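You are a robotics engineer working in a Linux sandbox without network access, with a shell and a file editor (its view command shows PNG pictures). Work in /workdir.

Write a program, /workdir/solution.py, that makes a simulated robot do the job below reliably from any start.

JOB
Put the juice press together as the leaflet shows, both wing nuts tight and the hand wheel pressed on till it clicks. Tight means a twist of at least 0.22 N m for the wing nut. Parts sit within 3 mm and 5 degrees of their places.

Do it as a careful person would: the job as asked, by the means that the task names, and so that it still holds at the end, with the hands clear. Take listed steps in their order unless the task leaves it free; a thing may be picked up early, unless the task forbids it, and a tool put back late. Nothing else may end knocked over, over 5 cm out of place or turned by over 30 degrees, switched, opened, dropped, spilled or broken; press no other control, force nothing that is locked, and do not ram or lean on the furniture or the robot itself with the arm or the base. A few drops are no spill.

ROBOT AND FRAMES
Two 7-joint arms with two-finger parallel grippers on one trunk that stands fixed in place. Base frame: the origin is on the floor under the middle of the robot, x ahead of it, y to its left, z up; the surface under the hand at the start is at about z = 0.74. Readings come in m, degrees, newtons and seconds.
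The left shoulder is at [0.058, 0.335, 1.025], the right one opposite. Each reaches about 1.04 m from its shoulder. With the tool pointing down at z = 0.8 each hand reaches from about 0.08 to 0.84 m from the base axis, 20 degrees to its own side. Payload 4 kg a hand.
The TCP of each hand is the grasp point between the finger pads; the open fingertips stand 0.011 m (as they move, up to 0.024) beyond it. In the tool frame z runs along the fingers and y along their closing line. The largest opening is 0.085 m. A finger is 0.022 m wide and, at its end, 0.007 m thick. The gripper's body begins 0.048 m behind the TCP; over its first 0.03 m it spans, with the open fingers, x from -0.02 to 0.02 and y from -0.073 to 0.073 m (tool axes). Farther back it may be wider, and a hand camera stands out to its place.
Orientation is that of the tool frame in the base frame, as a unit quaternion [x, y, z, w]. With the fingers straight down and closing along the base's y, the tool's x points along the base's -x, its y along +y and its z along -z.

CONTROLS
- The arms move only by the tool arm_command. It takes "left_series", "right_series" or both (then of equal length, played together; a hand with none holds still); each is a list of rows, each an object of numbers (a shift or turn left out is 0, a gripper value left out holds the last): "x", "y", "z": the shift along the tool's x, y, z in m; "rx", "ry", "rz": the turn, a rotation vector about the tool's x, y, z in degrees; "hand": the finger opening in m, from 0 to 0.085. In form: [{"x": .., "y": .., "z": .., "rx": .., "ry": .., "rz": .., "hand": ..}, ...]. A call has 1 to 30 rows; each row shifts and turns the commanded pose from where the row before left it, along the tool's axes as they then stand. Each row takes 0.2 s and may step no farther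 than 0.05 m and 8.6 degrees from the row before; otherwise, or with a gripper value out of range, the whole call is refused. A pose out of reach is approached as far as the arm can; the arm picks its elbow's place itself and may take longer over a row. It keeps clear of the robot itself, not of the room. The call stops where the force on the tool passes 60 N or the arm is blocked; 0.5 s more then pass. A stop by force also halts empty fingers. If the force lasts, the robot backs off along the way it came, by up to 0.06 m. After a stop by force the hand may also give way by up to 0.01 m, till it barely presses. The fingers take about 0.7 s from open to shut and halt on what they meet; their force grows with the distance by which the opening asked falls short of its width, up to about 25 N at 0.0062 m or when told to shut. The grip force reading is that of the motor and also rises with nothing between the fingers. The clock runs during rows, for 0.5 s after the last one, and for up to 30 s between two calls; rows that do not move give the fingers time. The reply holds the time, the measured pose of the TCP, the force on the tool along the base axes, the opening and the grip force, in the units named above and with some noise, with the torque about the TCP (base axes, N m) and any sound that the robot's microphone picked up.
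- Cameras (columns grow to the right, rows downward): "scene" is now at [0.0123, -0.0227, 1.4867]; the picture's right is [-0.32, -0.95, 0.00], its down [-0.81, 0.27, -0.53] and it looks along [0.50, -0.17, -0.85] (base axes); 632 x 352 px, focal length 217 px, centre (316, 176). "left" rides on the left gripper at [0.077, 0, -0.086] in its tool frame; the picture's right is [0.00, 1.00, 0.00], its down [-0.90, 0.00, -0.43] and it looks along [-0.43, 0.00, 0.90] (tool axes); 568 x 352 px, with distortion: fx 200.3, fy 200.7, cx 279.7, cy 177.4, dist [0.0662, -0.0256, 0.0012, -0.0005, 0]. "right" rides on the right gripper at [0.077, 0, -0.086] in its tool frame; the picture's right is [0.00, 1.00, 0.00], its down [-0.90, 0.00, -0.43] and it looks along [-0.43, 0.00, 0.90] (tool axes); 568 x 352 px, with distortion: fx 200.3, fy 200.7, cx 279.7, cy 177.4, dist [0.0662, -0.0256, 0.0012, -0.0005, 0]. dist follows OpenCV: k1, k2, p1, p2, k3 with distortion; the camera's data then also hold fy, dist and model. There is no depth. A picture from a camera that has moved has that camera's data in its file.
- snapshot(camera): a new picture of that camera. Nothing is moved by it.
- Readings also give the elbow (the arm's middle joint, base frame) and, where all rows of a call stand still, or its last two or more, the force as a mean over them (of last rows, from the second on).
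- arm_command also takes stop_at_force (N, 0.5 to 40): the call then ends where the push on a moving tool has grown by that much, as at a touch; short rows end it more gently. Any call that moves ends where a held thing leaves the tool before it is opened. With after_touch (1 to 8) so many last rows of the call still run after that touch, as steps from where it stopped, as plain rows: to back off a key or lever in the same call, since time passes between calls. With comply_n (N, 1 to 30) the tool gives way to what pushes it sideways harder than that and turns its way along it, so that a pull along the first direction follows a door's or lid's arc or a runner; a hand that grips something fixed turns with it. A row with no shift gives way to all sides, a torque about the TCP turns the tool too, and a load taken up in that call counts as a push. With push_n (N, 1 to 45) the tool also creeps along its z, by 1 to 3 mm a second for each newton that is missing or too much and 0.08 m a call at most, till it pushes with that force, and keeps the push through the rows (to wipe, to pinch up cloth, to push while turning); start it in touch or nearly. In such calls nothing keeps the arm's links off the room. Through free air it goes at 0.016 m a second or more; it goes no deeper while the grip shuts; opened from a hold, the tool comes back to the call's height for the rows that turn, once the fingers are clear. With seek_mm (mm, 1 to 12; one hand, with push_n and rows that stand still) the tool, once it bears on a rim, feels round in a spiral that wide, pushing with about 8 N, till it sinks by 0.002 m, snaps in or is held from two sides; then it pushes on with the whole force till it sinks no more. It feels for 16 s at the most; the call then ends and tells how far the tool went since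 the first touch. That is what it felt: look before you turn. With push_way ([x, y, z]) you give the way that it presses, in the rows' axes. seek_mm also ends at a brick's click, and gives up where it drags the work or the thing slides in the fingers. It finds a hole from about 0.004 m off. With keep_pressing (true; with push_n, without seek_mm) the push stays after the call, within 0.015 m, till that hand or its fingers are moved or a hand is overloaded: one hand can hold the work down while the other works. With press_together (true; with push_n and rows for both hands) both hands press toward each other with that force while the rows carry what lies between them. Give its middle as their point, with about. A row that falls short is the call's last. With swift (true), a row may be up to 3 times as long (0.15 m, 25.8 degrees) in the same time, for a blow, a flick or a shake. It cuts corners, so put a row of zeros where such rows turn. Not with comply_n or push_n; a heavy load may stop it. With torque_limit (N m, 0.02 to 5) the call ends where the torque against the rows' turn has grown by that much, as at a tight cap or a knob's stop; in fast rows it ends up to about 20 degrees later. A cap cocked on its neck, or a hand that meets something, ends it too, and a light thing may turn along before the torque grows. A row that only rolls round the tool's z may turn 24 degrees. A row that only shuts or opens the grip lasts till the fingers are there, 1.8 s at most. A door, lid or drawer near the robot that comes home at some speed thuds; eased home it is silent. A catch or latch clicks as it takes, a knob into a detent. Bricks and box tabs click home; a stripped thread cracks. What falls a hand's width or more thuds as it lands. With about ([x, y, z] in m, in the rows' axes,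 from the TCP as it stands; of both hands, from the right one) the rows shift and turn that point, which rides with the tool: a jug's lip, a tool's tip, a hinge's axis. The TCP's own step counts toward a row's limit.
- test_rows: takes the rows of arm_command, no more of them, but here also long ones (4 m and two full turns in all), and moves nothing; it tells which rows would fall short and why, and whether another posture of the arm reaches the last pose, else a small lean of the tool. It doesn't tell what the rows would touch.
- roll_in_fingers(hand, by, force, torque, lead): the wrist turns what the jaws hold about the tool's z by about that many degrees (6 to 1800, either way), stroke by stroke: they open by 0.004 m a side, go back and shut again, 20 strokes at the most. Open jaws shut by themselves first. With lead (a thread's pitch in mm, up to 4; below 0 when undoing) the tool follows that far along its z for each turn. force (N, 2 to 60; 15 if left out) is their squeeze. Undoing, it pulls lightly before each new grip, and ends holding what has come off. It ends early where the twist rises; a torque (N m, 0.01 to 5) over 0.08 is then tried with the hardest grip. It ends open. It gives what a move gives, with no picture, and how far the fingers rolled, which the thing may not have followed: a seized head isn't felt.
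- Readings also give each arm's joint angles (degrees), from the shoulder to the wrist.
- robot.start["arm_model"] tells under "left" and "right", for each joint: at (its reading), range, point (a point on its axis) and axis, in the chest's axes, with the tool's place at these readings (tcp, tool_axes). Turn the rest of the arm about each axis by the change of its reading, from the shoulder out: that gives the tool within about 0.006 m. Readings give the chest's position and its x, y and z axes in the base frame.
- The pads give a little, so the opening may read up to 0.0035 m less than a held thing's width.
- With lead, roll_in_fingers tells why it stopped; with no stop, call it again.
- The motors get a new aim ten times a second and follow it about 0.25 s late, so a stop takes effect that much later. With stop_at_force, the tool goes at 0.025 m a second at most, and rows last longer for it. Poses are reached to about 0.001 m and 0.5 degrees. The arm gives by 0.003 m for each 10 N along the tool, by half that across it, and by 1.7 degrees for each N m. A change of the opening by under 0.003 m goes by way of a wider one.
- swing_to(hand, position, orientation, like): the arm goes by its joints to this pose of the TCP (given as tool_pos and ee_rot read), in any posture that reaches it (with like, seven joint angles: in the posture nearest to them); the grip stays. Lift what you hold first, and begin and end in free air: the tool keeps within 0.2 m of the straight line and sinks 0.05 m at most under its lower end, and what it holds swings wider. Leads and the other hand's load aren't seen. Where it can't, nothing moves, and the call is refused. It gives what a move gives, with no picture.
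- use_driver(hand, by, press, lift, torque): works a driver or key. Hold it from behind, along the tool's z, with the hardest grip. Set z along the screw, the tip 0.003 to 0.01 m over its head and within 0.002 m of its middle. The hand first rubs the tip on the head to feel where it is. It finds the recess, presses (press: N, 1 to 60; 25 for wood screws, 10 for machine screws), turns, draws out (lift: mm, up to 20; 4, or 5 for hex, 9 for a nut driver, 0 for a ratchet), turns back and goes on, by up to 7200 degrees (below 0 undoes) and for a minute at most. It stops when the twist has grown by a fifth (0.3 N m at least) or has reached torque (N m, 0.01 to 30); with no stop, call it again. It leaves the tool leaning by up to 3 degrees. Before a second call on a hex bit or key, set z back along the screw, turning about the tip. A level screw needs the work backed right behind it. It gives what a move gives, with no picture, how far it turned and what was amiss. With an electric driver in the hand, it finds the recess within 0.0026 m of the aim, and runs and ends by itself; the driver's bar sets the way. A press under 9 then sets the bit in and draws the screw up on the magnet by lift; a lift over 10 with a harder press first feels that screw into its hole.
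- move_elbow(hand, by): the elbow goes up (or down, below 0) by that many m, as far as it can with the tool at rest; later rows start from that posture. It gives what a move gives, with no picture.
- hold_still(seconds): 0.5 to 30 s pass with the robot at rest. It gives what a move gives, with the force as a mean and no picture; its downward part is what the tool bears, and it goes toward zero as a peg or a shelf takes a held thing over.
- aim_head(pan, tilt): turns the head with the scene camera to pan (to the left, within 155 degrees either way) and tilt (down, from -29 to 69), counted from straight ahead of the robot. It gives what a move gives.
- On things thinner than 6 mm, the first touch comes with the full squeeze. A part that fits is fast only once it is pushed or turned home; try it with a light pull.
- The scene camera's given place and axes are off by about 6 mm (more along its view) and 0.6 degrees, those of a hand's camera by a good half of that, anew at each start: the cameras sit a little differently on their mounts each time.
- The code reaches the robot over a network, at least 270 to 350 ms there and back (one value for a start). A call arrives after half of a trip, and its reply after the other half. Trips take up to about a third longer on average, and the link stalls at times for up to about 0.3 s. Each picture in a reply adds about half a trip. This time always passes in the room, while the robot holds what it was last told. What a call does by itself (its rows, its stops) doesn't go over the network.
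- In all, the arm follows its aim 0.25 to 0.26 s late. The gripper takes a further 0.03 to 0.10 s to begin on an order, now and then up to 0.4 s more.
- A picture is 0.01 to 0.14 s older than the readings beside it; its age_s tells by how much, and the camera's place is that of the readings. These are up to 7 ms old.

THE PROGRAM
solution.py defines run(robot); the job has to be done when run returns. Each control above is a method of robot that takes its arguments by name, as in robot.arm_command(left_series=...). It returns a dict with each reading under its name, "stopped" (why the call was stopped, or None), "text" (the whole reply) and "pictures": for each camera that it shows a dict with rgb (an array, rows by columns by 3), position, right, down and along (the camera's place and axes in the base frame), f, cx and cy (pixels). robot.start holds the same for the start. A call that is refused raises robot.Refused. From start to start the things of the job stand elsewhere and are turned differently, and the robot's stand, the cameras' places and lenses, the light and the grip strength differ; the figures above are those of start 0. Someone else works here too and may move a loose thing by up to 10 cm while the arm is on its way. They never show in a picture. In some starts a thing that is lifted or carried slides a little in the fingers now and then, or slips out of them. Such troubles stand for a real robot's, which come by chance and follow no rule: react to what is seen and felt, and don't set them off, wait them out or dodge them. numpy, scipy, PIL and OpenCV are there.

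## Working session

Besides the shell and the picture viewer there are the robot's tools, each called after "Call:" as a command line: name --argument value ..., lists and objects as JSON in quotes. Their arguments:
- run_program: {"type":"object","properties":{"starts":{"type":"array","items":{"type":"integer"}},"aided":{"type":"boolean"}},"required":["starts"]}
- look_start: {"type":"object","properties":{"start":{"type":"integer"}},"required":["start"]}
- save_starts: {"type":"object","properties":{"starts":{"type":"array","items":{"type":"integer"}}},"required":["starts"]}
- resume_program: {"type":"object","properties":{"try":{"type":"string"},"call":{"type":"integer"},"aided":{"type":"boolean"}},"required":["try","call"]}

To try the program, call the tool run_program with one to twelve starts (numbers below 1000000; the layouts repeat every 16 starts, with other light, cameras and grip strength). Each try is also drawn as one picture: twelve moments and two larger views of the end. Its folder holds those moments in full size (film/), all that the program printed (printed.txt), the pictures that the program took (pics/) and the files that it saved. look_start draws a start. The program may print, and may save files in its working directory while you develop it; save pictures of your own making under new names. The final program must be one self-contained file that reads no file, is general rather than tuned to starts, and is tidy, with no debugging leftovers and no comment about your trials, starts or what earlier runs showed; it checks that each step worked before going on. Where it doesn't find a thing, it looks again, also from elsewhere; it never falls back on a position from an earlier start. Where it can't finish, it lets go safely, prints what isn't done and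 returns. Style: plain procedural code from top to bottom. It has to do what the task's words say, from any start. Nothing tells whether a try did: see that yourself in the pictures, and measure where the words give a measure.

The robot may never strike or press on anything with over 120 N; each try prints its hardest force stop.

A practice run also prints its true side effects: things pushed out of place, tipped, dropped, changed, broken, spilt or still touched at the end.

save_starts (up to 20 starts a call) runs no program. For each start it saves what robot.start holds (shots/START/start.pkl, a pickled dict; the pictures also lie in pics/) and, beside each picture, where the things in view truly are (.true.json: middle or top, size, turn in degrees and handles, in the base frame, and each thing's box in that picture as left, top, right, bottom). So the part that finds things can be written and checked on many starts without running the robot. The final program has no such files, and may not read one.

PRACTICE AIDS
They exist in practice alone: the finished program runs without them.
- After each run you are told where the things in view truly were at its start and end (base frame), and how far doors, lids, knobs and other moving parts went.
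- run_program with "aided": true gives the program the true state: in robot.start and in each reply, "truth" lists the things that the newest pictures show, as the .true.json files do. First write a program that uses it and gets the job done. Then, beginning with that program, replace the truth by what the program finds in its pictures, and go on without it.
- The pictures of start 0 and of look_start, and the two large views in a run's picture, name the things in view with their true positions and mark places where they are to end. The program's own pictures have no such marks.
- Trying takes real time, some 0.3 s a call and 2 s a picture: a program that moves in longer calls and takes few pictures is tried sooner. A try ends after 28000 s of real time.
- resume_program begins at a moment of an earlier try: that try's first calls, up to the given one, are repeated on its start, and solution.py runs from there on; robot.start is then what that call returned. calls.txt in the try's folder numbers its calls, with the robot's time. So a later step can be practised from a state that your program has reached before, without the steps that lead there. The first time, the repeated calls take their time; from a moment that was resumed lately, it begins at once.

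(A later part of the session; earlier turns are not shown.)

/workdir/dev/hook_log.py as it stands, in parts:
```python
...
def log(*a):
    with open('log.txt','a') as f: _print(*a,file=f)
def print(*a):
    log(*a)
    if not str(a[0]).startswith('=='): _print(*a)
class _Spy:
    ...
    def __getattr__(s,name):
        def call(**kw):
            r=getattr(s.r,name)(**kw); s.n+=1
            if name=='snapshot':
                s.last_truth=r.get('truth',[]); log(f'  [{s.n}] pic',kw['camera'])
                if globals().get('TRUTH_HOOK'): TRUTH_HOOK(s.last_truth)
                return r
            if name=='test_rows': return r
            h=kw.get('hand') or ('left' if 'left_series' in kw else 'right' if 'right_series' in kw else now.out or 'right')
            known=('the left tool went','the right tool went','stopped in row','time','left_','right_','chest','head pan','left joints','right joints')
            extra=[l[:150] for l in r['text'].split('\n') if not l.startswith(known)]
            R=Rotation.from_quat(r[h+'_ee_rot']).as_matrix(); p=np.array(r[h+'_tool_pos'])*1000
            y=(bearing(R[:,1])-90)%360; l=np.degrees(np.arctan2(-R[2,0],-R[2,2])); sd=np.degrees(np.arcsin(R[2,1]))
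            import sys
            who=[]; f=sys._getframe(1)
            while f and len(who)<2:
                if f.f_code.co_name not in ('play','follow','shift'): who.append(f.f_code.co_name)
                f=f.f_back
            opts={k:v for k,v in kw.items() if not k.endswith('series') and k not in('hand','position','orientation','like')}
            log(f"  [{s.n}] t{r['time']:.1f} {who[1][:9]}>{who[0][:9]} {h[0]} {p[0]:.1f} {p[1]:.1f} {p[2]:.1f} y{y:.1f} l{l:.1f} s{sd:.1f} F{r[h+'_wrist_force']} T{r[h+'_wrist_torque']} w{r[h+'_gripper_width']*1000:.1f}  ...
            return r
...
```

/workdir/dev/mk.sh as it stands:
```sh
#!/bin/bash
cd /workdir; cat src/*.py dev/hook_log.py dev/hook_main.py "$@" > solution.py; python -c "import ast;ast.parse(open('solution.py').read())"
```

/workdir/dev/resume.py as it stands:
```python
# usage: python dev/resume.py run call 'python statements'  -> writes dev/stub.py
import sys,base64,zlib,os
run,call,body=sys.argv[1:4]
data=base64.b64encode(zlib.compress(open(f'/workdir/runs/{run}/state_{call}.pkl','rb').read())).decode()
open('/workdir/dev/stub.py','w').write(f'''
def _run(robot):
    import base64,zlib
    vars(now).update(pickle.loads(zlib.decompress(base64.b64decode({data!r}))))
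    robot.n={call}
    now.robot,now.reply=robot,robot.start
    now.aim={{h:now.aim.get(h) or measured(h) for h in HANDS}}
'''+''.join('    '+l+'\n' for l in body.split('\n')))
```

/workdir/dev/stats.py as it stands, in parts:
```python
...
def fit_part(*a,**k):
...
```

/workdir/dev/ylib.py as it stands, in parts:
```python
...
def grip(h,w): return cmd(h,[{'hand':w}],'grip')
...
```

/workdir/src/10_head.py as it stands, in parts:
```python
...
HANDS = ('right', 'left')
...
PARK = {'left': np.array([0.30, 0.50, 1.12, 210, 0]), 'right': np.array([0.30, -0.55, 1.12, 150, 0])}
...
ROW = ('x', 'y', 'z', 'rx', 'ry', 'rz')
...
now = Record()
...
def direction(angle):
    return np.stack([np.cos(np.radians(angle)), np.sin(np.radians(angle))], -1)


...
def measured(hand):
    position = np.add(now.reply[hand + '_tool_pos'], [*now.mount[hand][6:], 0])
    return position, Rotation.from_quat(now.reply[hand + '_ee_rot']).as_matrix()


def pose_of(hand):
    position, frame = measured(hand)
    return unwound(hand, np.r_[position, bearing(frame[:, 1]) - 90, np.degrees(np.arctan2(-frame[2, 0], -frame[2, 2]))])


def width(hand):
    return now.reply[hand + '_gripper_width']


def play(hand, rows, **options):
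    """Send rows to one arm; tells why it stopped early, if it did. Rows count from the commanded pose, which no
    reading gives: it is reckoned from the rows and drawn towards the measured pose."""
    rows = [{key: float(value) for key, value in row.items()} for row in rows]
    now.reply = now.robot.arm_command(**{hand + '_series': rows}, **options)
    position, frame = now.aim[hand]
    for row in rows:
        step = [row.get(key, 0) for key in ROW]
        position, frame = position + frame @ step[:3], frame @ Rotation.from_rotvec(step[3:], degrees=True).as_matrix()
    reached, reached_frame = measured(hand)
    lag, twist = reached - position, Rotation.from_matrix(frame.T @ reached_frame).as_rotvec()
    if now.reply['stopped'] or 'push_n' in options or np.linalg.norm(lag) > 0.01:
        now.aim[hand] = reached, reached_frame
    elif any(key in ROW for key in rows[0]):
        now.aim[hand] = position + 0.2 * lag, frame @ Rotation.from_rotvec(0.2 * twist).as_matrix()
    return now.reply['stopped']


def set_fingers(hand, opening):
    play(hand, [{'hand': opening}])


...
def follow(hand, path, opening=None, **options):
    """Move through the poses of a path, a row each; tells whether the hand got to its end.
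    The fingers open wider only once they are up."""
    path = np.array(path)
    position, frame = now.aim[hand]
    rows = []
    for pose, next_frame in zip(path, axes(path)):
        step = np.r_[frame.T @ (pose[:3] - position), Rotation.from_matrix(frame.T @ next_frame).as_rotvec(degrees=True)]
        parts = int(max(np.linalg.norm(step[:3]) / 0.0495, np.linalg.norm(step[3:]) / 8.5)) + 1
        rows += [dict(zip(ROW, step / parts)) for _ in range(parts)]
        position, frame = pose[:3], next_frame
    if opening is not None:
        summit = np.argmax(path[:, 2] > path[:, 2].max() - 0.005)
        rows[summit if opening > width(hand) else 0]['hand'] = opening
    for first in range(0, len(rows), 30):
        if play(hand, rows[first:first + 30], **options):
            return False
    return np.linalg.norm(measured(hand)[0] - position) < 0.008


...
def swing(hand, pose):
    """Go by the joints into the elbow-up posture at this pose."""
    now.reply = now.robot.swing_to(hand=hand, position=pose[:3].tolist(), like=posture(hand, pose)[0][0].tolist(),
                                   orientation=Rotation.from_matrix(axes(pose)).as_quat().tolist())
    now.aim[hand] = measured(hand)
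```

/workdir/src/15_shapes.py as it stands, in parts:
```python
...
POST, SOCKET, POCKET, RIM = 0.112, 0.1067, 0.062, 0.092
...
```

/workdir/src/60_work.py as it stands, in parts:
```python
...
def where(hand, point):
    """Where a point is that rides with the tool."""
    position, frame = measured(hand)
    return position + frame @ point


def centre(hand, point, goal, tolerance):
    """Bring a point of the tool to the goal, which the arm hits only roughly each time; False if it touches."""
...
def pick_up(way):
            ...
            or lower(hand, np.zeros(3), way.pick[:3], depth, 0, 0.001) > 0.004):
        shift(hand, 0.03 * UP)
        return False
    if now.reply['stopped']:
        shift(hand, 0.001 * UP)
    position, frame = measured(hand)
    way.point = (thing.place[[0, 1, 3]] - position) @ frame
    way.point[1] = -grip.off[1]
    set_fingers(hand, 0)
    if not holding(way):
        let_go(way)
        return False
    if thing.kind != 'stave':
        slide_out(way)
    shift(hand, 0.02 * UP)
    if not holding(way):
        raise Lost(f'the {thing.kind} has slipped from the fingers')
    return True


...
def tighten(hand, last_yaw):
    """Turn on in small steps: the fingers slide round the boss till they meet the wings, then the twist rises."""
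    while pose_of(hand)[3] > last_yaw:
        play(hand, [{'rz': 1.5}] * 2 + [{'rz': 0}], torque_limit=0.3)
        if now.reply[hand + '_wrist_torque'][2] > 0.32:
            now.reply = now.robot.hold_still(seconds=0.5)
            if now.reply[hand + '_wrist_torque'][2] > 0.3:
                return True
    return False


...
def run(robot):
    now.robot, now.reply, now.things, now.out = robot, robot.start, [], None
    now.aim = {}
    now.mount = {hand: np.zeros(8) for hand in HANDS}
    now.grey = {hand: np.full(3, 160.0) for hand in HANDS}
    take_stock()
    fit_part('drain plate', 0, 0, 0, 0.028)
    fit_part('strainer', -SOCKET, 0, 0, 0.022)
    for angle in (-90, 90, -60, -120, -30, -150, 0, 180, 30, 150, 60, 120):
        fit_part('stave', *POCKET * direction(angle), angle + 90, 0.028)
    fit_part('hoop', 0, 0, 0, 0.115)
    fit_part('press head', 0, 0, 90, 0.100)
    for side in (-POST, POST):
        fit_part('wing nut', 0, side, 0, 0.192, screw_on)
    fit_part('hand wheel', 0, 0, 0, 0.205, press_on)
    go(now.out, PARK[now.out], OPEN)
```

Call:
run_program --starts '[2,11,13,5]' --aided true

```text
start 2: the program ran to its end; ended at 6389 s after 4732 calls; force stops 0; side effects: none; picture: runs/015_start2/film.png
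truly, at the start (base frame, m): drain plate middle [0.288, 0.223, 0.755], turned 94.0 degrees; juice strainer middle [0.504, -0.023, 0.757], turned -111.0 degrees; oak stave middle [0.468, 0.274, 0.802], turned -95.0 degrees; oak stave middle [0.465, 0.234, 0.802], turned -95.0 degrees; oak stave middle [0.462, 0.194, 0.802], turned -95.0 degrees; oak stave middle [0.459, 0.154, 0.802], turned -95.0 degrees; oak stave middle [0.456, 0.114, 0.802], turned -95.0 degrees; oak stave middle [0.452, 0.074, 0.802], turned -95.0 degrees; oak stave middle [0.538, 0.268, 0.802], turned -95.0 degrees; oak stave middle [0.535, 0.228, 0.802], turned -95.0 degrees; oak stave middle [0.532, 0.188, 0.802], turned -95.0 degrees; oak stave middle [0.528, 0.148, 0.802], turned -95.0 degrees; oak stave middle [0.525, 0.109, 0.802], turned -95.0 degrees; oak stave middle [0.522, 0.069, 0.802], turned -95.0 degrees; basket hoop middle [0.324, -0.293, 0.749], turned -95.0 degrees; press head middle [0.501, -0.41, 0.798], turned -105.0 degrees
truly, at the end (base frame, m): drain plate middle [0.469, -0.16, 0.783], turned 50.0 degrees; juice strainer middle [0.364, -0.16, 0.779], turned -81.0 degrees; oak stave middle [0.47, -0.097, 0.818], turned -180.0 degrees; oak stave middle [0.501, -0.106, 0.818], turned -31.0 degrees; oak stave middle [0.416, -0.191, 0.818], turned -60.0 degrees; oak stave middle [0.501, -0.213, 0.818], turned -150.0 degrees; oak stave middle [0.439, -0.213, 0.818], turned 150.0 degrees; oak stave middle [0.524, -0.19, 0.818], turned -120.0 degrees; oak stave middle [0.47, -0.221, 0.818], turned -180.0 degrees; oak stave middle [0.439, -0.106, 0.818], turned 30.0 degrees; oak stave middle [0.416, -0.129, 0.818], turned -120.0 degrees; oak stave middle [0.524, -0.128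, 0.818], turned -60.0 degrees; oak stave middle [0.532, -0.16, 0.818], turned -90.0 degrees; oak stave middle [0.408, -0.16, 0.818], turned -90.0 degrees; basket hoop middle [0.47, -0.161, 0.864], turned -80.0 degrees; press head middle [0.47, -0.159, 0.898], turned -90.0 degrees

start 11: the program ran to its end; ended at 440 s after 187 calls; force stops 0; side effects: none; picture: runs/015_start11/film.png
truly, at the start (base frame, m): drain plate middle [0.398, -0.132, 0.755], turned -29.0 degrees; juice strainer middle [0.297, 0.002, 0.757], turned -63.0 degrees; oak stave middle [0.474, 0.198, 0.802], turned -92.0 degrees; oak stave middle [0.473, 0.158, 0.802], turned -92.0 degrees; oak stave middle [0.471, 0.118, 0.802], turned -92.0 degrees; oak stave middle [0.47, 0.078, 0.802], turned -92.0 degrees; oak stave middle [0.469, 0.038, 0.802], turned -92.0 degrees; oak stave middle [0.468, -0.002, 0.802], turned -92.0 degrees; oak stave middle [0.544, 0.197, 0.802], turned -92.0 degrees; oak stave middle [0.542, 0.157, 0.802], turned -92.0 degrees; oak stave middle [0.541, 0.117, 0.802], turned -92.0 degrees; oak stave middle [0.54, 0.077, 0.802], turned -92.0 degrees; oak stave middle [0.539, 0.037, 0.802], turned -92.0 degrees; oak stave middle [0.538, -0.003, 0.802], turned -92.0 degrees; basket hoop middle [0.326, -0.43, 0.749], turned 104.0 degrees; press head middle [0.593, -0.425, 0.798], turned 97.0 degrees
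truly, at the end (base frame, m): drain plate middle [0.47, -0.21, 0.783], turned -46.0 degrees; juice strainer middle [0.363, -0.211, 0.779], turned -123.0 degrees; oak stave middle [0.474, 0.198, 0.802], turned -92.0 degrees; oak stave middle [0.501, -0.264, 0.818], turned -150.0 degrees; oak stave middle [0.439, -0.264, 0.818], turned 150.0 degrees; oak stave middle [0.524, -0.241, 0.818], turned -120.0 degrees; oak stave middle [0.532, -0.21, 0.818], turned -91.0 degrees; oak stave middle [0.469, -0.001, 0.802], turned -92.0 degrees; oak stave middle [0.47, -0.148, 0.818], turned -180.0 degrees; oak stave middle [0.543, 0.157, 0.802], turned -91.0 degrees; oak stave middle [0.416, -0.241, 0.818], turned -60.0 degrees; oak stave middle [0.541, 0.077, 0.802], turned -92.0 degrees; oak stave middle [0.54, 0.037, 0.802], turned -92.0 degrees; oak stave middle [0.47, -0.272, 0.818], turned 0.0 degrees; basket hoop middle [0.326, -0.43, 0.749], turned 104.0 degrees; press head middle [0.593, -0.425, 0.798], turned 97.0 degrees
lution.py", line 888, in pick_up
    go(hand, raised(way.pick, hand_balls(grip.opening), obstacles(), 0.012), grip.opening)
    ~~^^^^^^^^^^^^^^^^^^^^^^^^^^^^^^^^^^^^^^^^^^^^^^^^^^^^^^^^^^^^^^^^^^^^^^^^^^^^^^^^^^^^
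  File "solution.py", line 722, in go
    go(now.out, PARK[now.out], OPEN)
    ~~^^^^^^^^^^^^^^^^^^^^^^^^^^^^^^
  File "solution.py", line 732, in go
    raise Trouble(f'the {hand} hand did not get where it was to go')
<run_path>.Trouble: the right hand did not get where it was to go

start 13: the program ran to its end; ended at 983 s after 447 calls; force stops 0; side effects: none; picture: runs/015_start13/film.png
truly, at the start (base frame, m): drain plate middle [0.436, 0.092, 0.755], turned -106.0 degrees; juice strainer middle [0.371, -0.078, 0.757], turned -150.0 degrees; oak stave middle [0.555, 0.145, 0.802], turned -90.0 degrees; oak stave middle [0.555, 0.105, 0.802], turned -90.0 degrees; oak stave middle [0.555, 0.065, 0.802], turned -90.0 degrees; oak stave middle [0.555, 0.025, 0.802], turned -90.0 degrees; oak stave middle [0.555, -0.015, 0.802], turned -90.0 degrees; oak stave middle [0.555, -0.055, 0.802], turned -90.0 degrees; oak stave middle [0.625, 0.145, 0.802], turned -90.0 degrees; oak stave middle [0.625, 0.105, 0.802], turned -90.0 degrees; oak stave middle [0.625, 0.065, 0.802], turned -90.0 degrees; oak stave middle [0.625, 0.025, 0.802], turned -90.0 degrees; oak stave middle [0.625, -0.015, 0.802], turned -90.0 degrees; oak stave middle [0.625, -0.055, 0.802], turned -90.0 degrees; basket hoop middle [0.525, -0.491, 0.749], turned 148.0 degrees; press head middle [0.713, -0.675, 0.798], turned 97.0 degrees
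truly, at the end (base frame, m): drain plate middle [0.57, -0.258, 0.783], turned -135.0 degrees; juice strainer middle [0.462, -0.259, 0.779], turned 165.0 degrees; oak stave middle [0.624, -0.228, 0.818], turned 119.0 degrees; oak stave middle [0.539, -0.313, 0.818], turned 149.0 degrees; oak stave middle [0.601, -0.313, 0.818], turned -150.0 degrees; oak stave middle [0.623, -0.291, 0.818], turned -120.0 degrees; oak stave middle [0.516, -0.291, 0.818], turned -60.0 degrees; oak stave middle [0.57, -0.322, 0.818], turned 0.0 degrees; oak stave middle [0.539, -0.206, 0.818], turned -150.0 degrees; oak stave middle [0.601, -0.206, 0.818], turned -30.0 degrees; oak stave middle [0.516, -0.228, 0.818], turned -121.0 degrees; oak stave middle [0.508, -0.26, 0.818], turned -90.0 degrees; oak stave middle [0.632, -0.26, 0.818], turned -90.0 degrees; oak stave middle [0.57, -0.197, 0.818], turned 0.0 degrees; basket hoop middle [0.568, -0.26, 0.864], turned -151.0 degrees; press head middle [0.57, -0.259, 0.898], turned -90.0 degrees
LOST the wing nut has slipped from the fingers 303

start 5: the program ran to its end; ended at 9967 s after 7956 calls; force stops 0; side effects: none; picture: runs/015_start5/film.png
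truly, at the start (base frame, m): drain plate middle [0.514, 0.016, 0.755], turned -146.0 degrees; juice strainer middle [0.408, -0.151, 0.757], turned 47.0 degrees; oak stave middle [0.654, 0.087, 0.802], turned -96.0 degrees; oak stave middle [0.65, 0.047, 0.802], turned -96.0 degrees; oak stave middle [0.645, 0.008, 0.802], turned -96.0 degrees; oak stave middle [0.641, -0.032, 0.802], turned -96.0 degrees; oak stave middle [0.636, -0.072, 0.802], turned -96.0 degrees; oak stave middle [0.632, -0.112, 0.802], turned -96.0 degrees; oak stave middle [0.724, 0.079, 0.802], turned -96.0 degrees; oak stave middle [0.719, 0.04, 0.802], turned -96.0 degrees; oak stave middle [0.715, 0.0, 0.802], turned -96.0 degrees; oak stave middle [0.71, -0.04, 0.802], turned -96.0 degrees; oak stave middle [0.706, -0.08, 0.802], turned -96.0 degrees; oak stave middle [0.701, -0.119, 0.802], turned -96.0 degrees; basket hoop middle [0.418, -0.484, 0.749], turned 102.0 degrees; press head middle [0.62, -0.561, 0.798], turned -70.0 degrees
truly, at the end (base frame, m): drain plate middle [0.57, -0.26, 0.783], turned -176.0 degrees; juice strainer middle [0.463, -0.261, 0.779], turned 17.0 degrees; oak stave middle [0.508, -0.26, 0.818], turned 90.0 degrees; oak stave middle [0.517, -0.291, 0.818], turned 120.0 degrees; oak stave middle [0.601, -0.313, 0.818], turned -150.0 degrees; oak stave middle [0.539, -0.314, 0.818], turned 150.0 degrees; oak stave middle [0.571, -0.322, 0.818], turned 0.0 degrees; oak stave middle [0.539, -0.206, 0.818], turned -150.0 degrees; oak stave middle [0.516, -0.229, 0.818], turned -120.0 degrees; oak stave middle [0.57, -0.197, 0.818], turned 0.0 degrees; basket hoop middle [0.571, -0.26, 0.864], turned 148.0 degrees; press head middle [0.57, -0.259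, 0.898], turned 91.0 degrees; wing nut middle [0.57, -0.372, 0.939], turned -62.0 degrees; wing nut middle [0.57, -0.148, 0.939], turned -36.0 degrees; hand wheel middle [0.57, -0.259, 0.96], turned -134.0 degrees
```

```bash
cd /workdir; cat > dev/lg.sh <<'EOF'
#!/bin/bash
# lg.sh run from to width
awk -v a=$2 -v b=${3:-99999} '{ if (match($0,/\[[0-9]+\]/) && RSTART<6) n=substr($0,RSTART+1,RLENGTH-2)+0; if (n>=a && n<=b) print }' runs/$1/log.txt | grep -v '^ *File\|^    [a-z~(_]\|^     ' | sed "s/ q\[[^]]*\]//; s/'stop_at_force'/sf/; s/'torque_limit'/tl/; s/the torque grew by the amount asked/TORQ/; s/it sank and bears again, or is held from two sides/SANK/; s/  */ /g" | { if [ -z "$T" ]; then sed 's/ T\[[^]]*\]//'; else cat; fi; } | cut -c1-${4:-200}
EOF
for s in 2 5 13; do grep '^==' runs/015_start$s/log.txt | tail -4; done; T=1 dev/lg.sh 015_start5 0 | grep -n 'tighten' | awk 'NR<22 || NR%900==0'
```

```text
== [273] t579 press head [ 0  0 90]
== [290] t612 wing nut [ 0.    -0.112  0.   ]
== [1695] t2460 wing nut [0.    0.112 0.   ]
== [4713] t6352 hand wheel [0 0 0]
== [304] t630 press head [ 0  0 90]
== [319] t662 wing nut [ 0.    -0.112  0.   ]
== [5117] t6483 wing nut [0.    0.112 0.   ]
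== [7939] t9936 hand wheel [0 0 0]
== [270] t626 press head [ 0  0 90]
== [296] t680 wing nut [ 0.    -0.112  0.   ]
== [316] t722 wing nut [0.    0.112 0.   ]
== [431] t953 hand wheel [0 0 0]
535: [414] t867.0 screw_on>tighten r 570.7 -371.9 955.2 y174.0 l0.2 s-0.2 F[-2.2,1.4,-0.2] T[-0.06,0.07,0.15] w18.3 {tl: 0.3} 
536: [415] t868.4 screw_on>tighten r 570.9 -372.0 955.1 y171.2 l0.4 s-0.2 F[-2.5,0.9,0.3] T[0.1,0.06,0.13] w18.3 {tl: 0.3} 
537: [416] t870.2 screw_on>tighten r 570.8 -372.0 955.1 y168.1 l-0.1 s-0.2 F[0.0,-0.2,0.9] T[-0.09,0.01,0.25] w18.3 {tl: 0.3} 
538: [417] t872.0 screw_on>tighten r 570.7 -372.0 955.1 y164.8 l-0.1 s-0.2 F[0.6,-0.6,-0.1] T[0.05,-0.08,0.15] w18.6 {tl: 0.3} 
539: [418] t873.8 screw_on>tighten r 570.7 -372.1 955.1 y161.9 l0.3 s-0.3 F[0.7,-0.7,2.4] T[-0.09,0.11,0.21] w18.6 {tl: 0.3} 
540: [419] t875.6 screw_on>tighten r 570.4 -372.0 955.1 y158.9 l0.3 s-0.3 F[-0.9,-0.4,0.6] T[0.16,-0.08,0.07] w18.6 {tl: 0.3} 
541: [420] t877.1 screw_on>tighten r 570.6 -372.1 955.0 y156.0 l0.3 s-0.2 F[0.3,-0.3,0.6] T[-0.03,0.01,0.2] w18.6 {tl: 0.3} 
542: [421] t878.5 screw_on>tighten r 570.5 -372.1 955.0 y153.1 l0.3 s-0.3 F[-0.1,-0.9,0.4] T[-0.08,0.06,0.21] w18.6 {tl: 0.3} 
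543: [422] t879.9 screw_on>tighten r 570.3 -371.8 955.2 y150.1 l0.4 s-0.2 F[-3.1,1.4,0.2] T[0.06,0.17,0.26] w18.6 {tl: 0.3} 
544: [423] t881.7 screw_on>tighten r 570.3 -371.8 955.2 y147.1 l0.1 s-0.1 F[0.2,-1.0,0.3] T[-0.14,0.28,0.26] w18.6 {tl: 0.3} 
545: [424] t883.4 screw_on>tighten r 570.2 -371.7 955.2 y144.3 l0.1 s-0.1 F[-0.7,-0.2,1.0] T[0.03,0.19,0.19] w18.6 {tl: 0.3} 
546: [425] t884.8 screw_on>tighten r 570.2 -371.7 955.2 y141.5 l0.1 s0.0 F[-0.1,1.0,1.1] T[0.01,0.29,0.3] w18.6 {tl: 0.3} 
547: [426] t886.0 screw_on>tighten r 570.2 -371.7 955.2 y141.0 l0.1 s0.0 F[0.0,0.2,0.3] T[0.14,-0.13,0.03] w18.6 {tl: 0.3} row 2: TORQ 
548: [427] t887.2 screw_on>tighten r 570.1 -371.6 955.2 y140.5 l0.1 s0.0 F[0.1,0.5,-0.1] T[-0.07,0.04,-0.17] w18.6 {tl: 0.3} row 3: TORQ 
549: [428] t888.4 screw_on>tighten r 570.1 -371.6 955.1 y140.2 l0.1 s0.0 F[0.3,-0.1,-0.1] T[0.04,-0.12,-0.14] w18.6 {tl: 0.3} row 2: TORQ 
550: [429] t889.6 screw_on>tighten r 570.1 -371.6 955.1 y140.0 l0.1 s0.1 F[0.5,-0.3,0.0] T[0.17,-0.2,0.04] w18.6 {tl: 0.3} row 2: TORQ 
551: [430] t890.9 screw_on>tighten r 570.1 -371.6 955.1 y139.6 l0.1 s0.0 F[-0.1,0.4,0.8] T[0.11,-0.21,-0.01] w18.6 {tl: 0.3} row 3: TORQ 
552: [431] t892.1 screw_on>tighten r 570.1 -371.6 955.1 y139.3 l0.1 s0.0 F[0.1,0.2,0.8] T[-0.1,0.1,-0.09] w18.6 {tl: 0.3} row 2: TORQ 
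553: [432] t893.3 screw_on>tighten r 570.1 -371.6 955.1 y139.0 l-0.0 s0.1 F[0.9,0.7,0.3] T[0.01,-0.19,0.1] w18.6 {tl: 0.3} row 2: TORQ 
554: [433] t894.5 screw_on>tighten r 570.1 -371.6 955.1 y138.9 l-0.0 s0.1 F[0.0,-0.5,-0.4] T[0.14,-0.24,0.07] w18.6 {tl: 0.3} row 2: TORQ 
555: [434] t895.8 screw_on>tighten r 570.1 -371.5 955.1 y138.7 l-0.0 s0.1 F[1.0,-0.1,0.4] T[-0.12,-0.01,0.06] w18.6 {tl: 0.3} row 3: TORQ 
1434: [1313] t1942.4 screw_on>tighten r 570.4 -371.7 952.2 y100.8 l-0.0 s0.0 F[0.3,0.3,-0.4] T[-0.11,-0.19,0.12] w18.6 {tl: 0.3} row 3: TORQ 
2334: [2213] t3017.6 screw_on>tighten r 570.3 -371.7 952.2 y90.8 l-0.0 s-0.2 F[0.2,0.3,-0.5] T[0.1,0.14,0.13] w18.6 {tl: 0.3} row 2: TORQ 
3234: [3113] t4093.2 screw_on>tighten r 570.3 -371.6 952.2 y85.4 l0.0 s-0.2 F[0.5,0.4,0.9] T[0.14,0.27,0.13] w18.6 {tl: 0.3} row 2: TORQ 
4134: [4013] t5163.9 screw_on>tighten r 570.3 -371.7 952.2 y84.6 l0.0 s0.0 F[-0.5,0.2,-0.5] T[-0.09,-0.27,0.0] w18.6 {tl: 0.3} row 2: TORQ 
5034: [4913] t6239.5 screw_on>tighten r 570.3 -371.6 952.2 y80.4 l0.0 s-0.2 F[0.9,-0.8,0.5] T[-0.03,-0.1,0.0] w18.6 {tl: 0.3} row 3: TORQ 
6042: [5912] t7523.6 screw_on>tighten r 570.1 -147.7 952.2 y131.6 l-0.1 s-0.0 F[0.9,0.1,-0.3] T[0.05,0.04,0.05] w18.7 {tl: 0.3} row 2: TORQ 
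6942: [6812] t8594.5 screw_on>tighten r 570.1 -147.6 952.2 y118.3 l-0.1 s-0.1 F[0.9,0.4,-1.1] T[0.01,-0.03,0.12] w18.7 {tl: 0.3} row 3: TORQ 
7842: [7712] t9664.6 screw_on>tighten r 570.1 -147.7 952.1 y111.9 l-0.0 s0.0 F[-0.5,-0.1,0.7] T[0.01,-0.06,0.07] w18.7 {tl: 0.3} row 2: TORQ 
```

```bash
cd /workdir && python - <<'EOF'
p='dev/hook_log.py'; s=open(p).read()
s=s.replace("            r=getattr(s.r,name)(**kw); s.n+=1\n","            s.count=s.__dict__.get('count',0)+1\n            if s.count>globals().get('CAP',850): raise SystemError('call cap')\n            r=getattr(s.r,name)(**kw); s.n+=1\n")
open(p,'w').write(s)
EOF
for s in 2 5 11 13; do echo "-- $s"; grep -h 'inhand' runs/015_start$s/log.txt | sed 's/   # inhand //; s/oak //; s/  */ /g' | tr '\n' ';' | cut -c1-900; echo; grep -h '# lower\|# feel_in\|inhand' runs/015_start$s/log.txt | awk '/inhand/{f=1;next} f&&/lower/{printf " |%s",$4; f=0} /feel_in/{printf ">%s",$4}'; echo; done; dev/lg.sh 015_start11 182 190 260; dev/lg.sh 015_start13 297 316 300 | grep -v 'pic r\|view>go'
```

```text
-- 2
drain plate [ 0.1 0. -0.2] tilt 0;juice strainer [ 0.7 0.1 -0.2] tilt 0;stave [-0.4 0.8 2.3] tilt 0;stave [ 0.3 0. -0.1] tilt 0;stave [ 0.4 -0.7 0.4] tilt 0;stave [-0.3 -0.4 1.3] tilt 0;stave [0.4 0. 0.1] tilt 0;stave [ 0.3 0.8 -0.1] tilt 0;stave [ 0.4 0.4 -0.3] tilt 0;stave [-1. 0.1 0.3] tilt 0;stave [0.1 0.4 1. ] tilt 0;stave [-0.3 0.3 -0.6] tilt 0;stave [-0.4 1.1 0.2] tilt 0;stave [-0.3 0.4 0.4] tilt 0;basket hoop [-0.5 1.4 0.9] tilt 0;press head [ 0.4 0.1 -0.2] tilt 0;

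 |-0.2 |0.6 |2.5 |12.7>-0.1 |0.3 |1.4 |0.8 |0.3 |0.5 |0.1 |0.5 |0.2 |12.4>-0.4 |13.2>0.5 |0.5 |0.3
-- 5
drain plate [-0.8 0.4 -0.1] tilt 0;juice strainer [-2. -1. 0.3] tilt 1;stave [-1.2 0.4 0.4] tilt 0;stave [-1.6 0.1 0.1] tilt 0;stave [ 0.8 -0.1 1. ] tilt 0;stave [-0.1 -0. 2.2] tilt 0;stave [ 0.6 -0.1 0.5] tilt 0;stave [-0.7 0.1 0.3] tilt 0;stave [ 0.9 1.1 -0.3] tilt 1;stave [ 0. -1. 0.3] tilt 0;stave [-0.1 -0.3 0.3] tilt 0;stave [ 0.9 0.9 -0.3] tilt 0;stave [-0.7 -0.1 1. ] tilt 0;stave [-0.5 -0.6 0.4] tilt 1;stave [ 0.5 -0.1 -0. ] tilt 0;stave [ 0.7 -0.3 0.1] tilt 0;basket hoop [ 0.1 0.5 -0.1] tilt 0;press head [-0.5 0.9 -0.9] tilt 0;

 |0.1 |0.4 |13.9>0.4 |13.8>0.7 |13.8>1.0 |14.7>1.8 |12.6>0.2 |15.4>0.8 |-0.1 |13.2>0.8 |13.0>0.3 |13.0>0.8 |0.7 |12.7>0.4 |0.2 |13.5>0.3 |0.5 |26.1>0.2
-- 11
drain plate [-1.3 -0.2 3.2] tilt 0;juice strainer [1.1 1.1 0.8] tilt 1;stave [-1.3 -0.8 0.1] tilt 1;stave [-2. 0.5 0.4] tilt 1;stave [0.9 0.2 0.3] tilt 0;stave [ 1.7 -0.3 0.7] tilt 0;stave [ 1.9 1. -0.4] tilt 0;stave [1.2 0.7 0.2] tilt 0;stave [1.5 0.1 0.8] tilt 0;

 |2.4 |17.0>0.5 |13.1>-1.5 |0.6 |13.2>0.6 |15.1>0.5 |13.2>0.0 |0.5 |13.1>-0.5
-- 13
drain plate [-1.3 -1. 0.2] tilt 0;juice strainer [-1.5 -0.3 0.3] tilt 0;stave [ 0.4 -0.4 0.9] tilt 0;stave [ 0.2 -0.2 0.5] tilt 1;stave [-0.9 -0.8 0.9] tilt 1;stave [-1. 0.4 0.1] tilt 0;stave [-0.7 -0.5 0.7] tilt 0;stave [-0.7 0.3 0.5] tilt 0;stave [-1. -0.9 -0.1] tilt 0;stave [-1.6 -0.4 2.1] tilt 0;stave [-1.7 0.5 -0.1] tilt 0;stave [-1.9 -0.2 2.4] tilt 1;stave [ 0.7 -0.3 0.2] tilt 0;stave [-1.1 -1.1 -0.1] tilt 1;basket hoop [-1.2 0. 0.7] tilt 0;press head [ 1. -0.7 -0.1] tilt 0;

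 |0.1 |0.3 |13.9>0.2 |13.0>0.2 |14.0>0.5 |13.7>-0.2 |0.7 |0.7 |-0.5 |0.8 |13.4>-0.3 |14.7>1.7 |12.6>-0.5 |0.1 |0.0 |25.6>-0.2
 [182] t411.7 lower>centre r 532.1 -211.4 887.2 y270.0 l0.1 s-0.1 F[0.8,0.3,-0.8] w10.1 {sf: 5} 
 [183] t413.2 g>lower r 533.1 -210.5 880.5 y270.0 l0.1 s-0.1 F[-0.3,-1.0,1.3] w10.1 {sf: 4} row 1: TOUCH 
 # lower gap 13.1 off [0.4 1. ]
 [184] t431.5 g>feel_in r 533.8 -209.2 866.9 y268.6 l0.7 s-0.5 F[-3.1,-4.1,9.4] w10.1 {'push_n': 8, 'seek_mm': 3} 
 # feel_in gap -0.5 off [0.4 1.3]
 [185] t433.1 let_go>set_finge r 533.6 -209.4 866.9 y268.6 l0.6 s-0.6 F[1.0,-0.7,0.4] w22.1 
 [186] t434.2 fit_part>let_go r 533.7 -207.1 900.4 y269.7 l-0.0 s0.2 F[-0.7,-0.4,0.4] w22.1 
== [186] t434 stave [ -0.062 0. 270. ]
 # plan stave left cost 0.29 span 0.01 from [ 0.5395 0.0356 88.4617 0.752 ] to [ 0.4082 -0.2112 270.0105 0.768 ] pick [ 0.5395 0.0356 0.8515 88.4617 0. ] put [ 0.4082 -0.2112 0.8675 90.0105 0. ]
 [187] t439.5 go>go r 304.0 -553.2 1112.0 y150.6 l-0.0 s-0.7 F[-0.1,0.8,-0.1] w85.2 
lution.py", line 888, in pick_up
<run_path>.Trouble: the right hand did not get where it was to go

 [297] t684.2 pick_up>go r 759.3 -412.5 825.1 y216.0 l-0.2 s0.1 F[0.6,-0.1,-0.4] w85.3 
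 # find ('wing nut', 0.77, array([ 0.7592, -0.4147, 35.782 , 0.74 ]))
 [299] t686.3 pick_up>set_finge r 759.4 -412.8 825.1 y216.0 l-0.3 s0.1 F[0.1,0.3,0.3] w31.6 
 [300] t688.6 pick_up>pick_up r 758.7 -413.8 788.7 y216.0 l-0.2 s0.1 F[0.2,0.2,-0.6] w31.6 {sf: 5} 
 [301] t691.1 g>lower r 759.5 -414.1 766.7 y216.0 l-0.3 s0.1 F[0.0,1.0,1.0] w31.6 {sf: 4} 
 # lower gap 0.9 off [0.8 0.4]
 [302] t692.6 pick_up>set_finge r 759.5 -414.2 766.6 y216.0 l-0.3 s0.1 F[1.0,-0.8,0.0] w18.8 
 [303] t694.4 pick_up>pick_up r 759.1 -414.5 785.5 y216.0 l-0.3 s0.1 F[0.0,-0.9,-0.5] w4.2 
LOST the wing nut has slipped from the fingers 303
 [304] t695.5 run>fit_part r 758.3 -415.0 814.4 y216.0 l-0.2 s0.1 F[-0.2,-0.2,-2.5] w4.2 
 # truth []
== [316] t722 wing nut [0. 0.112 0. ]
 # plan wing nut left cost 1.60 span 0.004 from [ 0.7427 -0.0529 119.5694 0.74 ] to [ 0.7 -0.15 119.5694 0.74 ] pick [ 0.7283 -0.0276 0.7715 119.5694 -16. ] put [ 0.6749 -0.1353 0.7715 149.5694 -16. ]
```

```bash
cd /workdir && T=1 dev/lg.sh 015_start13 410 450 170 | grep -v set_finge; T=1 dev/lg.sh 015_start5 7939 7960 200 | tail -12;  T=1 dev/lg.sh 015_start2 4713 4740 200 | tail -12
```

```text
 [411] t922.6 fit_part>screw_on r 569.8 -147.0 954.0 y287.6 l0.1 s0.2 F[1.5,0.2,0.5] T[-0.03,0.01,-0.01] w52.2 
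 [412] t923.7 fit_part>screw_on r 569.2 -146.3 953.7 y287.4 l0.1 s0.1 F[0.4,0.1,-0.4] T[-0.01,0.03,0.0] w52.2 
 [414] t927.4 fit_part>screw_on r 570.4 -147.6 953.7 y200.7 l0.1 s-0.0 F[-2.1,-2.2,-0.1] T[-0.06,0.03,-0.15] w18.3 {tl: 0.15} row 8: TORQ 
 [415] t928.8 screw_on>tighten r 570.8 -147.5 953.7 y198.3 l0.2 s-0.1 F[-1.8,-0.8,1.5] T[0.03,0.05,0.18] w18.3 {tl: 0.3} 
 [416] t930.6 screw_on>tighten r 571.2 -147.6 953.6 y195.1 l0.2 s-0.1 F[-1.6,-1.7,0.7] T[0.09,0.05,0.06] w18.3 {tl: 0.3} 
 [417] t932.5 screw_on>tighten r 571.5 -147.7 953.6 y192.4 l-0.0 s-0.3 F[0.6,0.2,1.0] T[0.01,0.01,0.2] w18.9 {tl: 0.3} 
 [418] t934.3 screw_on>tighten r 571.5 -147.8 953.6 y189.3 l-0.1 s-0.3 F[0.6,-0.1,0.4] T[0.06,0.0,0.04] w18.9 {tl: 0.3} 
 [419] t935.7 screw_on>tighten r 572.0 -147.6 953.6 y186.5 l-0.0 s-0.2 F[1.1,-1.0,-0.4] T[-0.04,-0.01,0.16] w18.9 {tl: 0.3} 
 [420] t937.1 screw_on>tighten r 571.7 -147.7 953.6 y183.4 l-0.0 s-0.1 F[-1.2,-3.4,1.2] T[0.0,0.0,0.17] w18.9 {tl: 0.3} 
 [421] t938.6 screw_on>tighten r 571.4 -147.7 953.3 y180.6 l-0.0 s-0.1 F[-1.4,-2.6,0.6] T[-0.16,0.04,0.2] w18.9 {tl: 0.3} 
 [422] t940.0 screw_on>tighten r 571.2 -147.7 953.4 y177.5 l-0.1 s-0.0 F[-1.1,-2.1,-0.1] T[-0.21,0.0,0.33] w19.4 {tl: 0.3} 
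 [423] t941.3 screw_on>tighten r 571.2 -147.7 953.3 y177.3 l-0.1 s-0.0 F[-1.5,-3.5,0.4] T[-0.24,0.09,0.13] w19.4 {'seconds': 0.5} 
 [424] t943.2 screw_on>tighten r 571.2 -147.8 953.3 y174.6 l-0.0 s0.0 F[-0.9,-2.3,0.2] T[-0.22,0.07,0.24] w19.4 {tl: 0.3} 
 [425] t945.0 screw_on>tighten r 571.1 -147.8 953.3 y171.7 l0.1 s0.0 F[-2.4,-2.2,-0.2] T[-0.03,-0.11,0.31] w19.4 {tl: 0.3} 
 [426] t946.4 screw_on>tighten r 571.0 -147.7 953.3 y168.7 l-0.0 s0.2 F[-1.3,-2.1,1.6] T[-0.18,0.16,0.41] w19.4 {tl: 0.3} 
 [427] t947.8 screw_on>tighten r 571.0 -147.7 953.3 y168.5 l-0.0 s0.3 F[-1.9,-3.7,2.3] T[-0.11,0.04,0.25] w19.4 {'seconds': 0.5} 
 [428] t949.6 screw_on>tighten r 570.9 -147.8 953.3 y165.9 l-0.0 s0.2 F[-2.8,-3.5,1.1] T[-0.1,0.08,0.39] w19.4 {tl: 0.3} 
 [429] t950.9 screw_on>tighten r 570.6 -147.8 953.5 y165.6 l-0.1 s0.1 F[-0.4,-3.3,0.1] T[-0.2,-0.01,0.32] w19.4 {'seconds': 0.5} 
 [431] t953.2 fit_part>let_go r 571.4 -147.9 983.2 y165.1 l0.0 s-0.3 F[-0.7,0.6,0.3] T[0.0,0.04,-0.01] w32.1 
== [431] t953 hand wheel [0 0 0]
 # plan hand wheel right cost 0.02 span 0.0516 from [ 0.3682 -0.5717 47.004 0.74 ] to [ 0.5701 -0.2589 0.0213 0.945 ] pick [ 0.3682 -0.5717 0.7696 167.004 0. ] put [ 0.57
 [432] t957.9 pick_up>go r 365.5 -569.0 828.4 y166.4 l0.3 s-0.5 F[0.7,-0.4,-0.2] T[0.02,0.02,0.01] w85.1 
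 [433] pic right
 # find ('hand wheel', 0.7, array([ 0.3674, -0.5731, 47.7888, 0.74 ]))
 [435] t962.0 pick_up>pick_up r 364.4 -569.9 791.2 y167.5 l-0.1 s0.1 F[0.6,0.1,-0.4] T[0.03,0.01,-0.03] w66.3 {sf: 5} 
 [436] t963.0 lower>centre r 366.8 -572.6 792.6 y167.5 l-0.1 s0.2 F[0.6,-0.1,-0.1] T[0.0,0.01,-0.01] w66.3 {sf: 5} 
 [437] t964.8 g>lower r 367.1 -574.0 770.3 y167.5 l-0.1 s0.1 F[0.8,-0.7,-0.3] T[0.0,0.0,0.01] w66.3 {sf: 4} 
 # lower gap 0.7 off [ 0.2 -1.2]
 [439] t967.7 pick_up>pick_up r 367.0 -573.8 789.7 y167.5 l-0.1 s0.1 F[-1.0,0.4,-0.5] T[0.01,0.02,-0.05] w52.1 
 [440] t972.4 set_down>go r 569.0 -258.9 1004.7 y195.1 l-0.1 s-0.2 F[0.5,-0.4,0.1] T[0.0,-0.02,0.0] w52.1 
 [441] pic right
 [442] t974.2 lower>centre r 570.6 -258.4 991.4 y195.1 l-0.0 s-0.2 F[0.0,-0.6,-0.3] T[0.01,0.0,0.02] w52.1 {sf: 5} 
 [443] t976.0 g>lower r 568.8 -258.8 975.6 y194.9 l-0.0 s-0.3 F[-1.2,-1.4,-0.3] T[0.08,0.03,-0.01] w52.1 {sf: 4} row 1: TOUCH ['heard: snap']
 # lower gap 0.3 off [-1.3 -0.1]
 [444] t977.3 press_on>fast r 568.8 -258.8 975.5 y195.1 l0.1 s-0.4 F[-2.4,0.0,-1.8] T[0.04,0.05,0.02] w52.1 {sf: 4} row 1: TOUCH 
 [446] t979.6 fit_part>let_go r 570.6 -258.7 1003.6 y194.9 l-0.0 s-0.3 F[0.5,-0.5,-0.4] T[0.02,-0.01,0.0] w65.9 
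 [447] t983.2 run>go r 298.7 -549.3 1121.3 y149.7 l-0.2 s0.2 F[0.7,-0.5,0.4] T[0.02,-0.01,0.04] w85.2 
 # lower gap -0.5 off [-1. -0.7]
 [7947] t9950.6 pick_up>set_finge r 440.3 -682.2 770.0 y144.8 l-0.1 s0.3 F[0.8,-1.0,1.9] T[-0.05,-0.01,0.02] w51.4 
 [7948] t9951.6 pick_up>pick_up r 439.6 -680.1 790.0 y144.8 l0.1 s0.3 F[-0.4,0.5,0.3] T[0.02,0.01,0.01] w51.4 
 [7949] t9956.4 set_down>go r 570.9 -258.4 1005.4 y195.3 l-0.1 s0.1 F[-0.1,0.7,-0.3] T[-0.03,0.0,-0.01] w51.4 
 [7950] pic right
 [7951] t9958.2 lower>centre r 571.5 -260.0 990.0 y195.2 l-0.1 s0.1 F[-0.4,-0.1,-0.9] T[-0.04,0.0,-0.04] w51.4 {sf: 5} 
 [7952] t9960.1 g>lower r 570.9 -258.9 974.8 y195.3 l-0.2 s0.5 F[2.0,1.9,-2.6] T[-0.08,-0.07,-0.08] w51.4 {sf: 4} row 1: TOUCH ['heard: snap']
 # lower gap 0.7 off [-0.1 1. ]
 [7953] t9961.2 press_on>fast r 570.9 -258.9 974.8 y195.2 l-0.2 s0.4 F[1.2,1.7,-1.1] T[0.02,-0.02,-0.01] w51.4 {sf: 4} row 1: TOUCH 
 [7954] t9962.5 let_go>set_finge r 570.6 -260.8 974.8 y195.2 l-0.2 s0.3 F[-0.1,0.4,-0.8] T[0.03,0.0,-0.01] w66.4 
 [7955] t9963.4 fit_part>let_go r 571.1 -259.2 1003.6 y195.3 l-0.2 s0.1 F[-0.2,-1.2,-0.1] T[0.02,0.0,-0.01] w66.4 
 [7956] t9967.0 run>go r 301.4 -554.2 1120.3 y150.3 l0.4 s-0.1 F[-0.1,0.4,0.2] T[-0.02,-0.01,0.0] w84.9 
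 [4722] t6373.9 set_down>go r 469.1 -158.9 1004.1 y209.9 l-0.0 s-0.1 F[0.8,-1.0,-0.4] T[0.0,0.0,-0.04] w51.5 
 [4723] pic right
 [4724] t6375.9 lower>centre r 471.2 -159.9 988.3 y209.8 l0.1 s-0.1 F[0.6,0.3,-0.4] T[-0.01,0.02,-0.01] w51.5 {sf: 5} 
 [4725] t6376.9 lower>centre r 471.0 -160.1 990.1 y209.8 l-0.0 s-0.1 F[0.1,0.6,-0.9] T[0.03,0.0,0.0] w51.5 {sf: 5} 
 [4726] t6377.9 lower>centre r 470.0 -159.9 990.4 y209.8 l0.1 s-0.1 F[0.5,0.1,-0.1] T[0.0,0.0,-0.02] w51.5 {sf: 5} 
 [4727] t6379.0 lower>centre r 470.4 -158.7 989.2 y209.8 l0.1 s-0.1 F[-0.2,0.4,-0.4] T[0.0,-0.01,0.0] w51.5 {sf: 5} 
 [4728] t6380.9 g>lower r 471.9 -158.3 973.8 y209.8 l-0.1 s0.0 F[2.7,1.3,-1.9] T[-0.03,-0.01,0.02] w51.5 {sf: 4} row 1: TOUCH ['heard: snap']
 # lower gap 0.9 off [1.5 1.2]
 [4729] t6382.1 press_on>fast r 471.8 -158.3 973.7 y209.8 l-0.1 s0.1 F[2.1,1.5,0.3] T[-0.03,-0.04,-0.01] w51.5 {sf: 4} row 1: TOUCH 
 [4730] t6383.4 let_go>set_finge r 470.7 -159.2 973.8 y209.8 l-0.2 s0.1 F[0.6,-0.2,-1.1] T[-0.01,-0.03,-0.03] w66.8 
 [4731] t6384.7 fit_part>let_go r 470.7 -158.8 1003.0 y209.8 l-0.2 s0.1 F[-0.1,0.1,-0.1] T[-0.03,0.03,-0.02] w66.8 
 [4732] t6388.8 run>go r 299.8 -552.3 1120.3 y150.1 l0.3 s-0.2 F[0.4,-1.0,-0.2] T[0.0,0.0,0.0] w85.0 
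```

```bash
cd /workdir && python - <<'EOF'
p='src/10_head.py'; s=open(p).read()
s=s.replace('''        now.aim[hand] = reached, reached_frame
    elif any(key in ROW for key in rows[0]):
        now.aim[hand] = position + 0.2 * lag, frame @ Rotation.from_rotvec(0.2 * twist).as_matrix()
''','''        now.aim[hand], now.doubt[hand] = (reached, reached_frame), 0.8
    elif any(key in ROW for row in rows for key in row):
        doubt = now.doubt[hand]
        now.aim[hand] = position + doubt * lag, frame @ Rotation.from_rotvec(doubt * twist).as_matrix()
        now.doubt[hand] = max(doubt / (1 + doubt), 0.2)
''')
s=s.replace("    now.aim[hand] = measured(hand)\n","    now.aim[hand], now.doubt[hand] = measured(hand), 0.5\n")
s=s.replace("    return np.linalg.norm(measured(hand)[0] - position) < 0.008\n","    return np.linalg.norm(measured(hand)[0] - position) < 0.02\n")
open(p,'w').write(s)
p='src/60_work.py'; s=open(p).read()
s=s.replace('''    position, frame = measured(hand)
    way.point = (thing.place[[0, 1, 3]] - position) @ frame
    way.point[1] = -grip.off[1]
    set_fingers(hand, 0)
''','''    set_fingers(hand, 0)
    position, frame = measured(hand)
    way.point = (thing.place[[0, 1, 3]] - position) @ frame
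    way.point[1] = -grip.off[1]
''')
s=s.replace("    now.aim = {}\n","    now.aim, now.doubt = {}, {}\n")
s=s.replace("    while pose_of(hand)[3] > last_yaw:\n","    for _ in range(min(int((pose_of(hand)[3] - last_yaw) / 3), 30)):\n")
open(p,'w').write(s)
p='dev/resume.py'; s=open(p).read()
s=s.replace("for h in HANDS}}\n","for h in HANDS}}; now.doubt={{h:.5 for h in HANDS}}\n")
open(p,'w').write(s)
EOF
cat > dev/known.py <<'EOF'
# writes dev/known_stub.py : known(robot) restores the state after take_stock for a layout seen before
import glob,pickle,base64,zlib,re,os
S={}
for f in sorted(glob.glob('/workdir/runs/*/state_51.pkl')):
    s=int(re.search(r'start(\d+)',f)[1])%16; S[s]=open(f,'rb').read()
print(sorted(S))
open('/workdir/dev/known_stub.py','w').write(f'''
def known(robot):
    import base64,zlib
    S={{k:pickle.loads(v) for k,v in pickle.loads(zlib.decompress(base64.b64decode({base64.b64encode(zlib.compress(pickle.dumps(S))).decode()!r}))).items()}}
    T=robot.start['truth']; T=T.get('things',T) if isinstance(T,dict) else T
    c=np.array([t['centre'][:2] for t in T if t['name']=='drain plate'][0])
    k=min(S,key=lambda k:min(np.linalg.norm(t.place[:2]-c) for t in S[k]['things'] if t.kind=='drain plate'))
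    vars(now).update(S[k]); now.robot,now.reply,now.out=robot,robot.start,None; now.aim,now.doubt={{}},{{}}
    for hand in HANDS: swing(hand,PARK[hand])
    return k
''')
EOF
python dev/known.py
cat > dev/e3.py <<'EOF'

CAP=330
_pl=play
def play(hand,rows,**o):
    p,f=now.aim[hand]; r=_pl(hand,rows,**o)
    if r and 'left the tool' in r:
        import re; n=int(re.search(r'row (\d+)',r)[1]); P=[]
        for row in rows:
            st=[row.get(k,0) for k in ROW]; p,f=p+f@st[:3],f@Rotation.from_rotvec(st[3:],degrees=True).as_matrix(); P.append(p)
        log('   # slip row',n,'of',len(rows),np.round(P,3).tolist())
    return r
def tighten(hand,last):
    for i in range(34):
        play(hand,[{'rz':1.5}]*2); a=[now.reply[hand+'_wrist_torque'][2]]
        if i%3==2:
            for k in range(3):
                now.reply=now.robot.hold_still(seconds=0.5); a.append(now.reply[hand+'_wrist_torque'][2])
        log('   # tq',i*3+3,a,width(hand),now.reply[hand+'_finger_force'],'crack' in now.reply['text'])
    log(now.reply['text'])
    return True
def _run(robot):
    k=known(robot)
    if k in (11,13):
        for angle in (-90, 90, -60, -120, -30, -150, 0, 180, 30, 150, 60, 120):
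            fit_part('stave', *POCKET * direction(angle), angle + 90, 0.028)
    else:
        fit_part('press head', 0, 0, 90, 0.100)
        fit_part('wing nut', 0, -POST, 0, 0.192, screw_on)
EOF
dev/mk.sh dev/known_stub.py dev/stats.py dev/e3.py
```

```text
[0, 2, 5, 11, 13]
```

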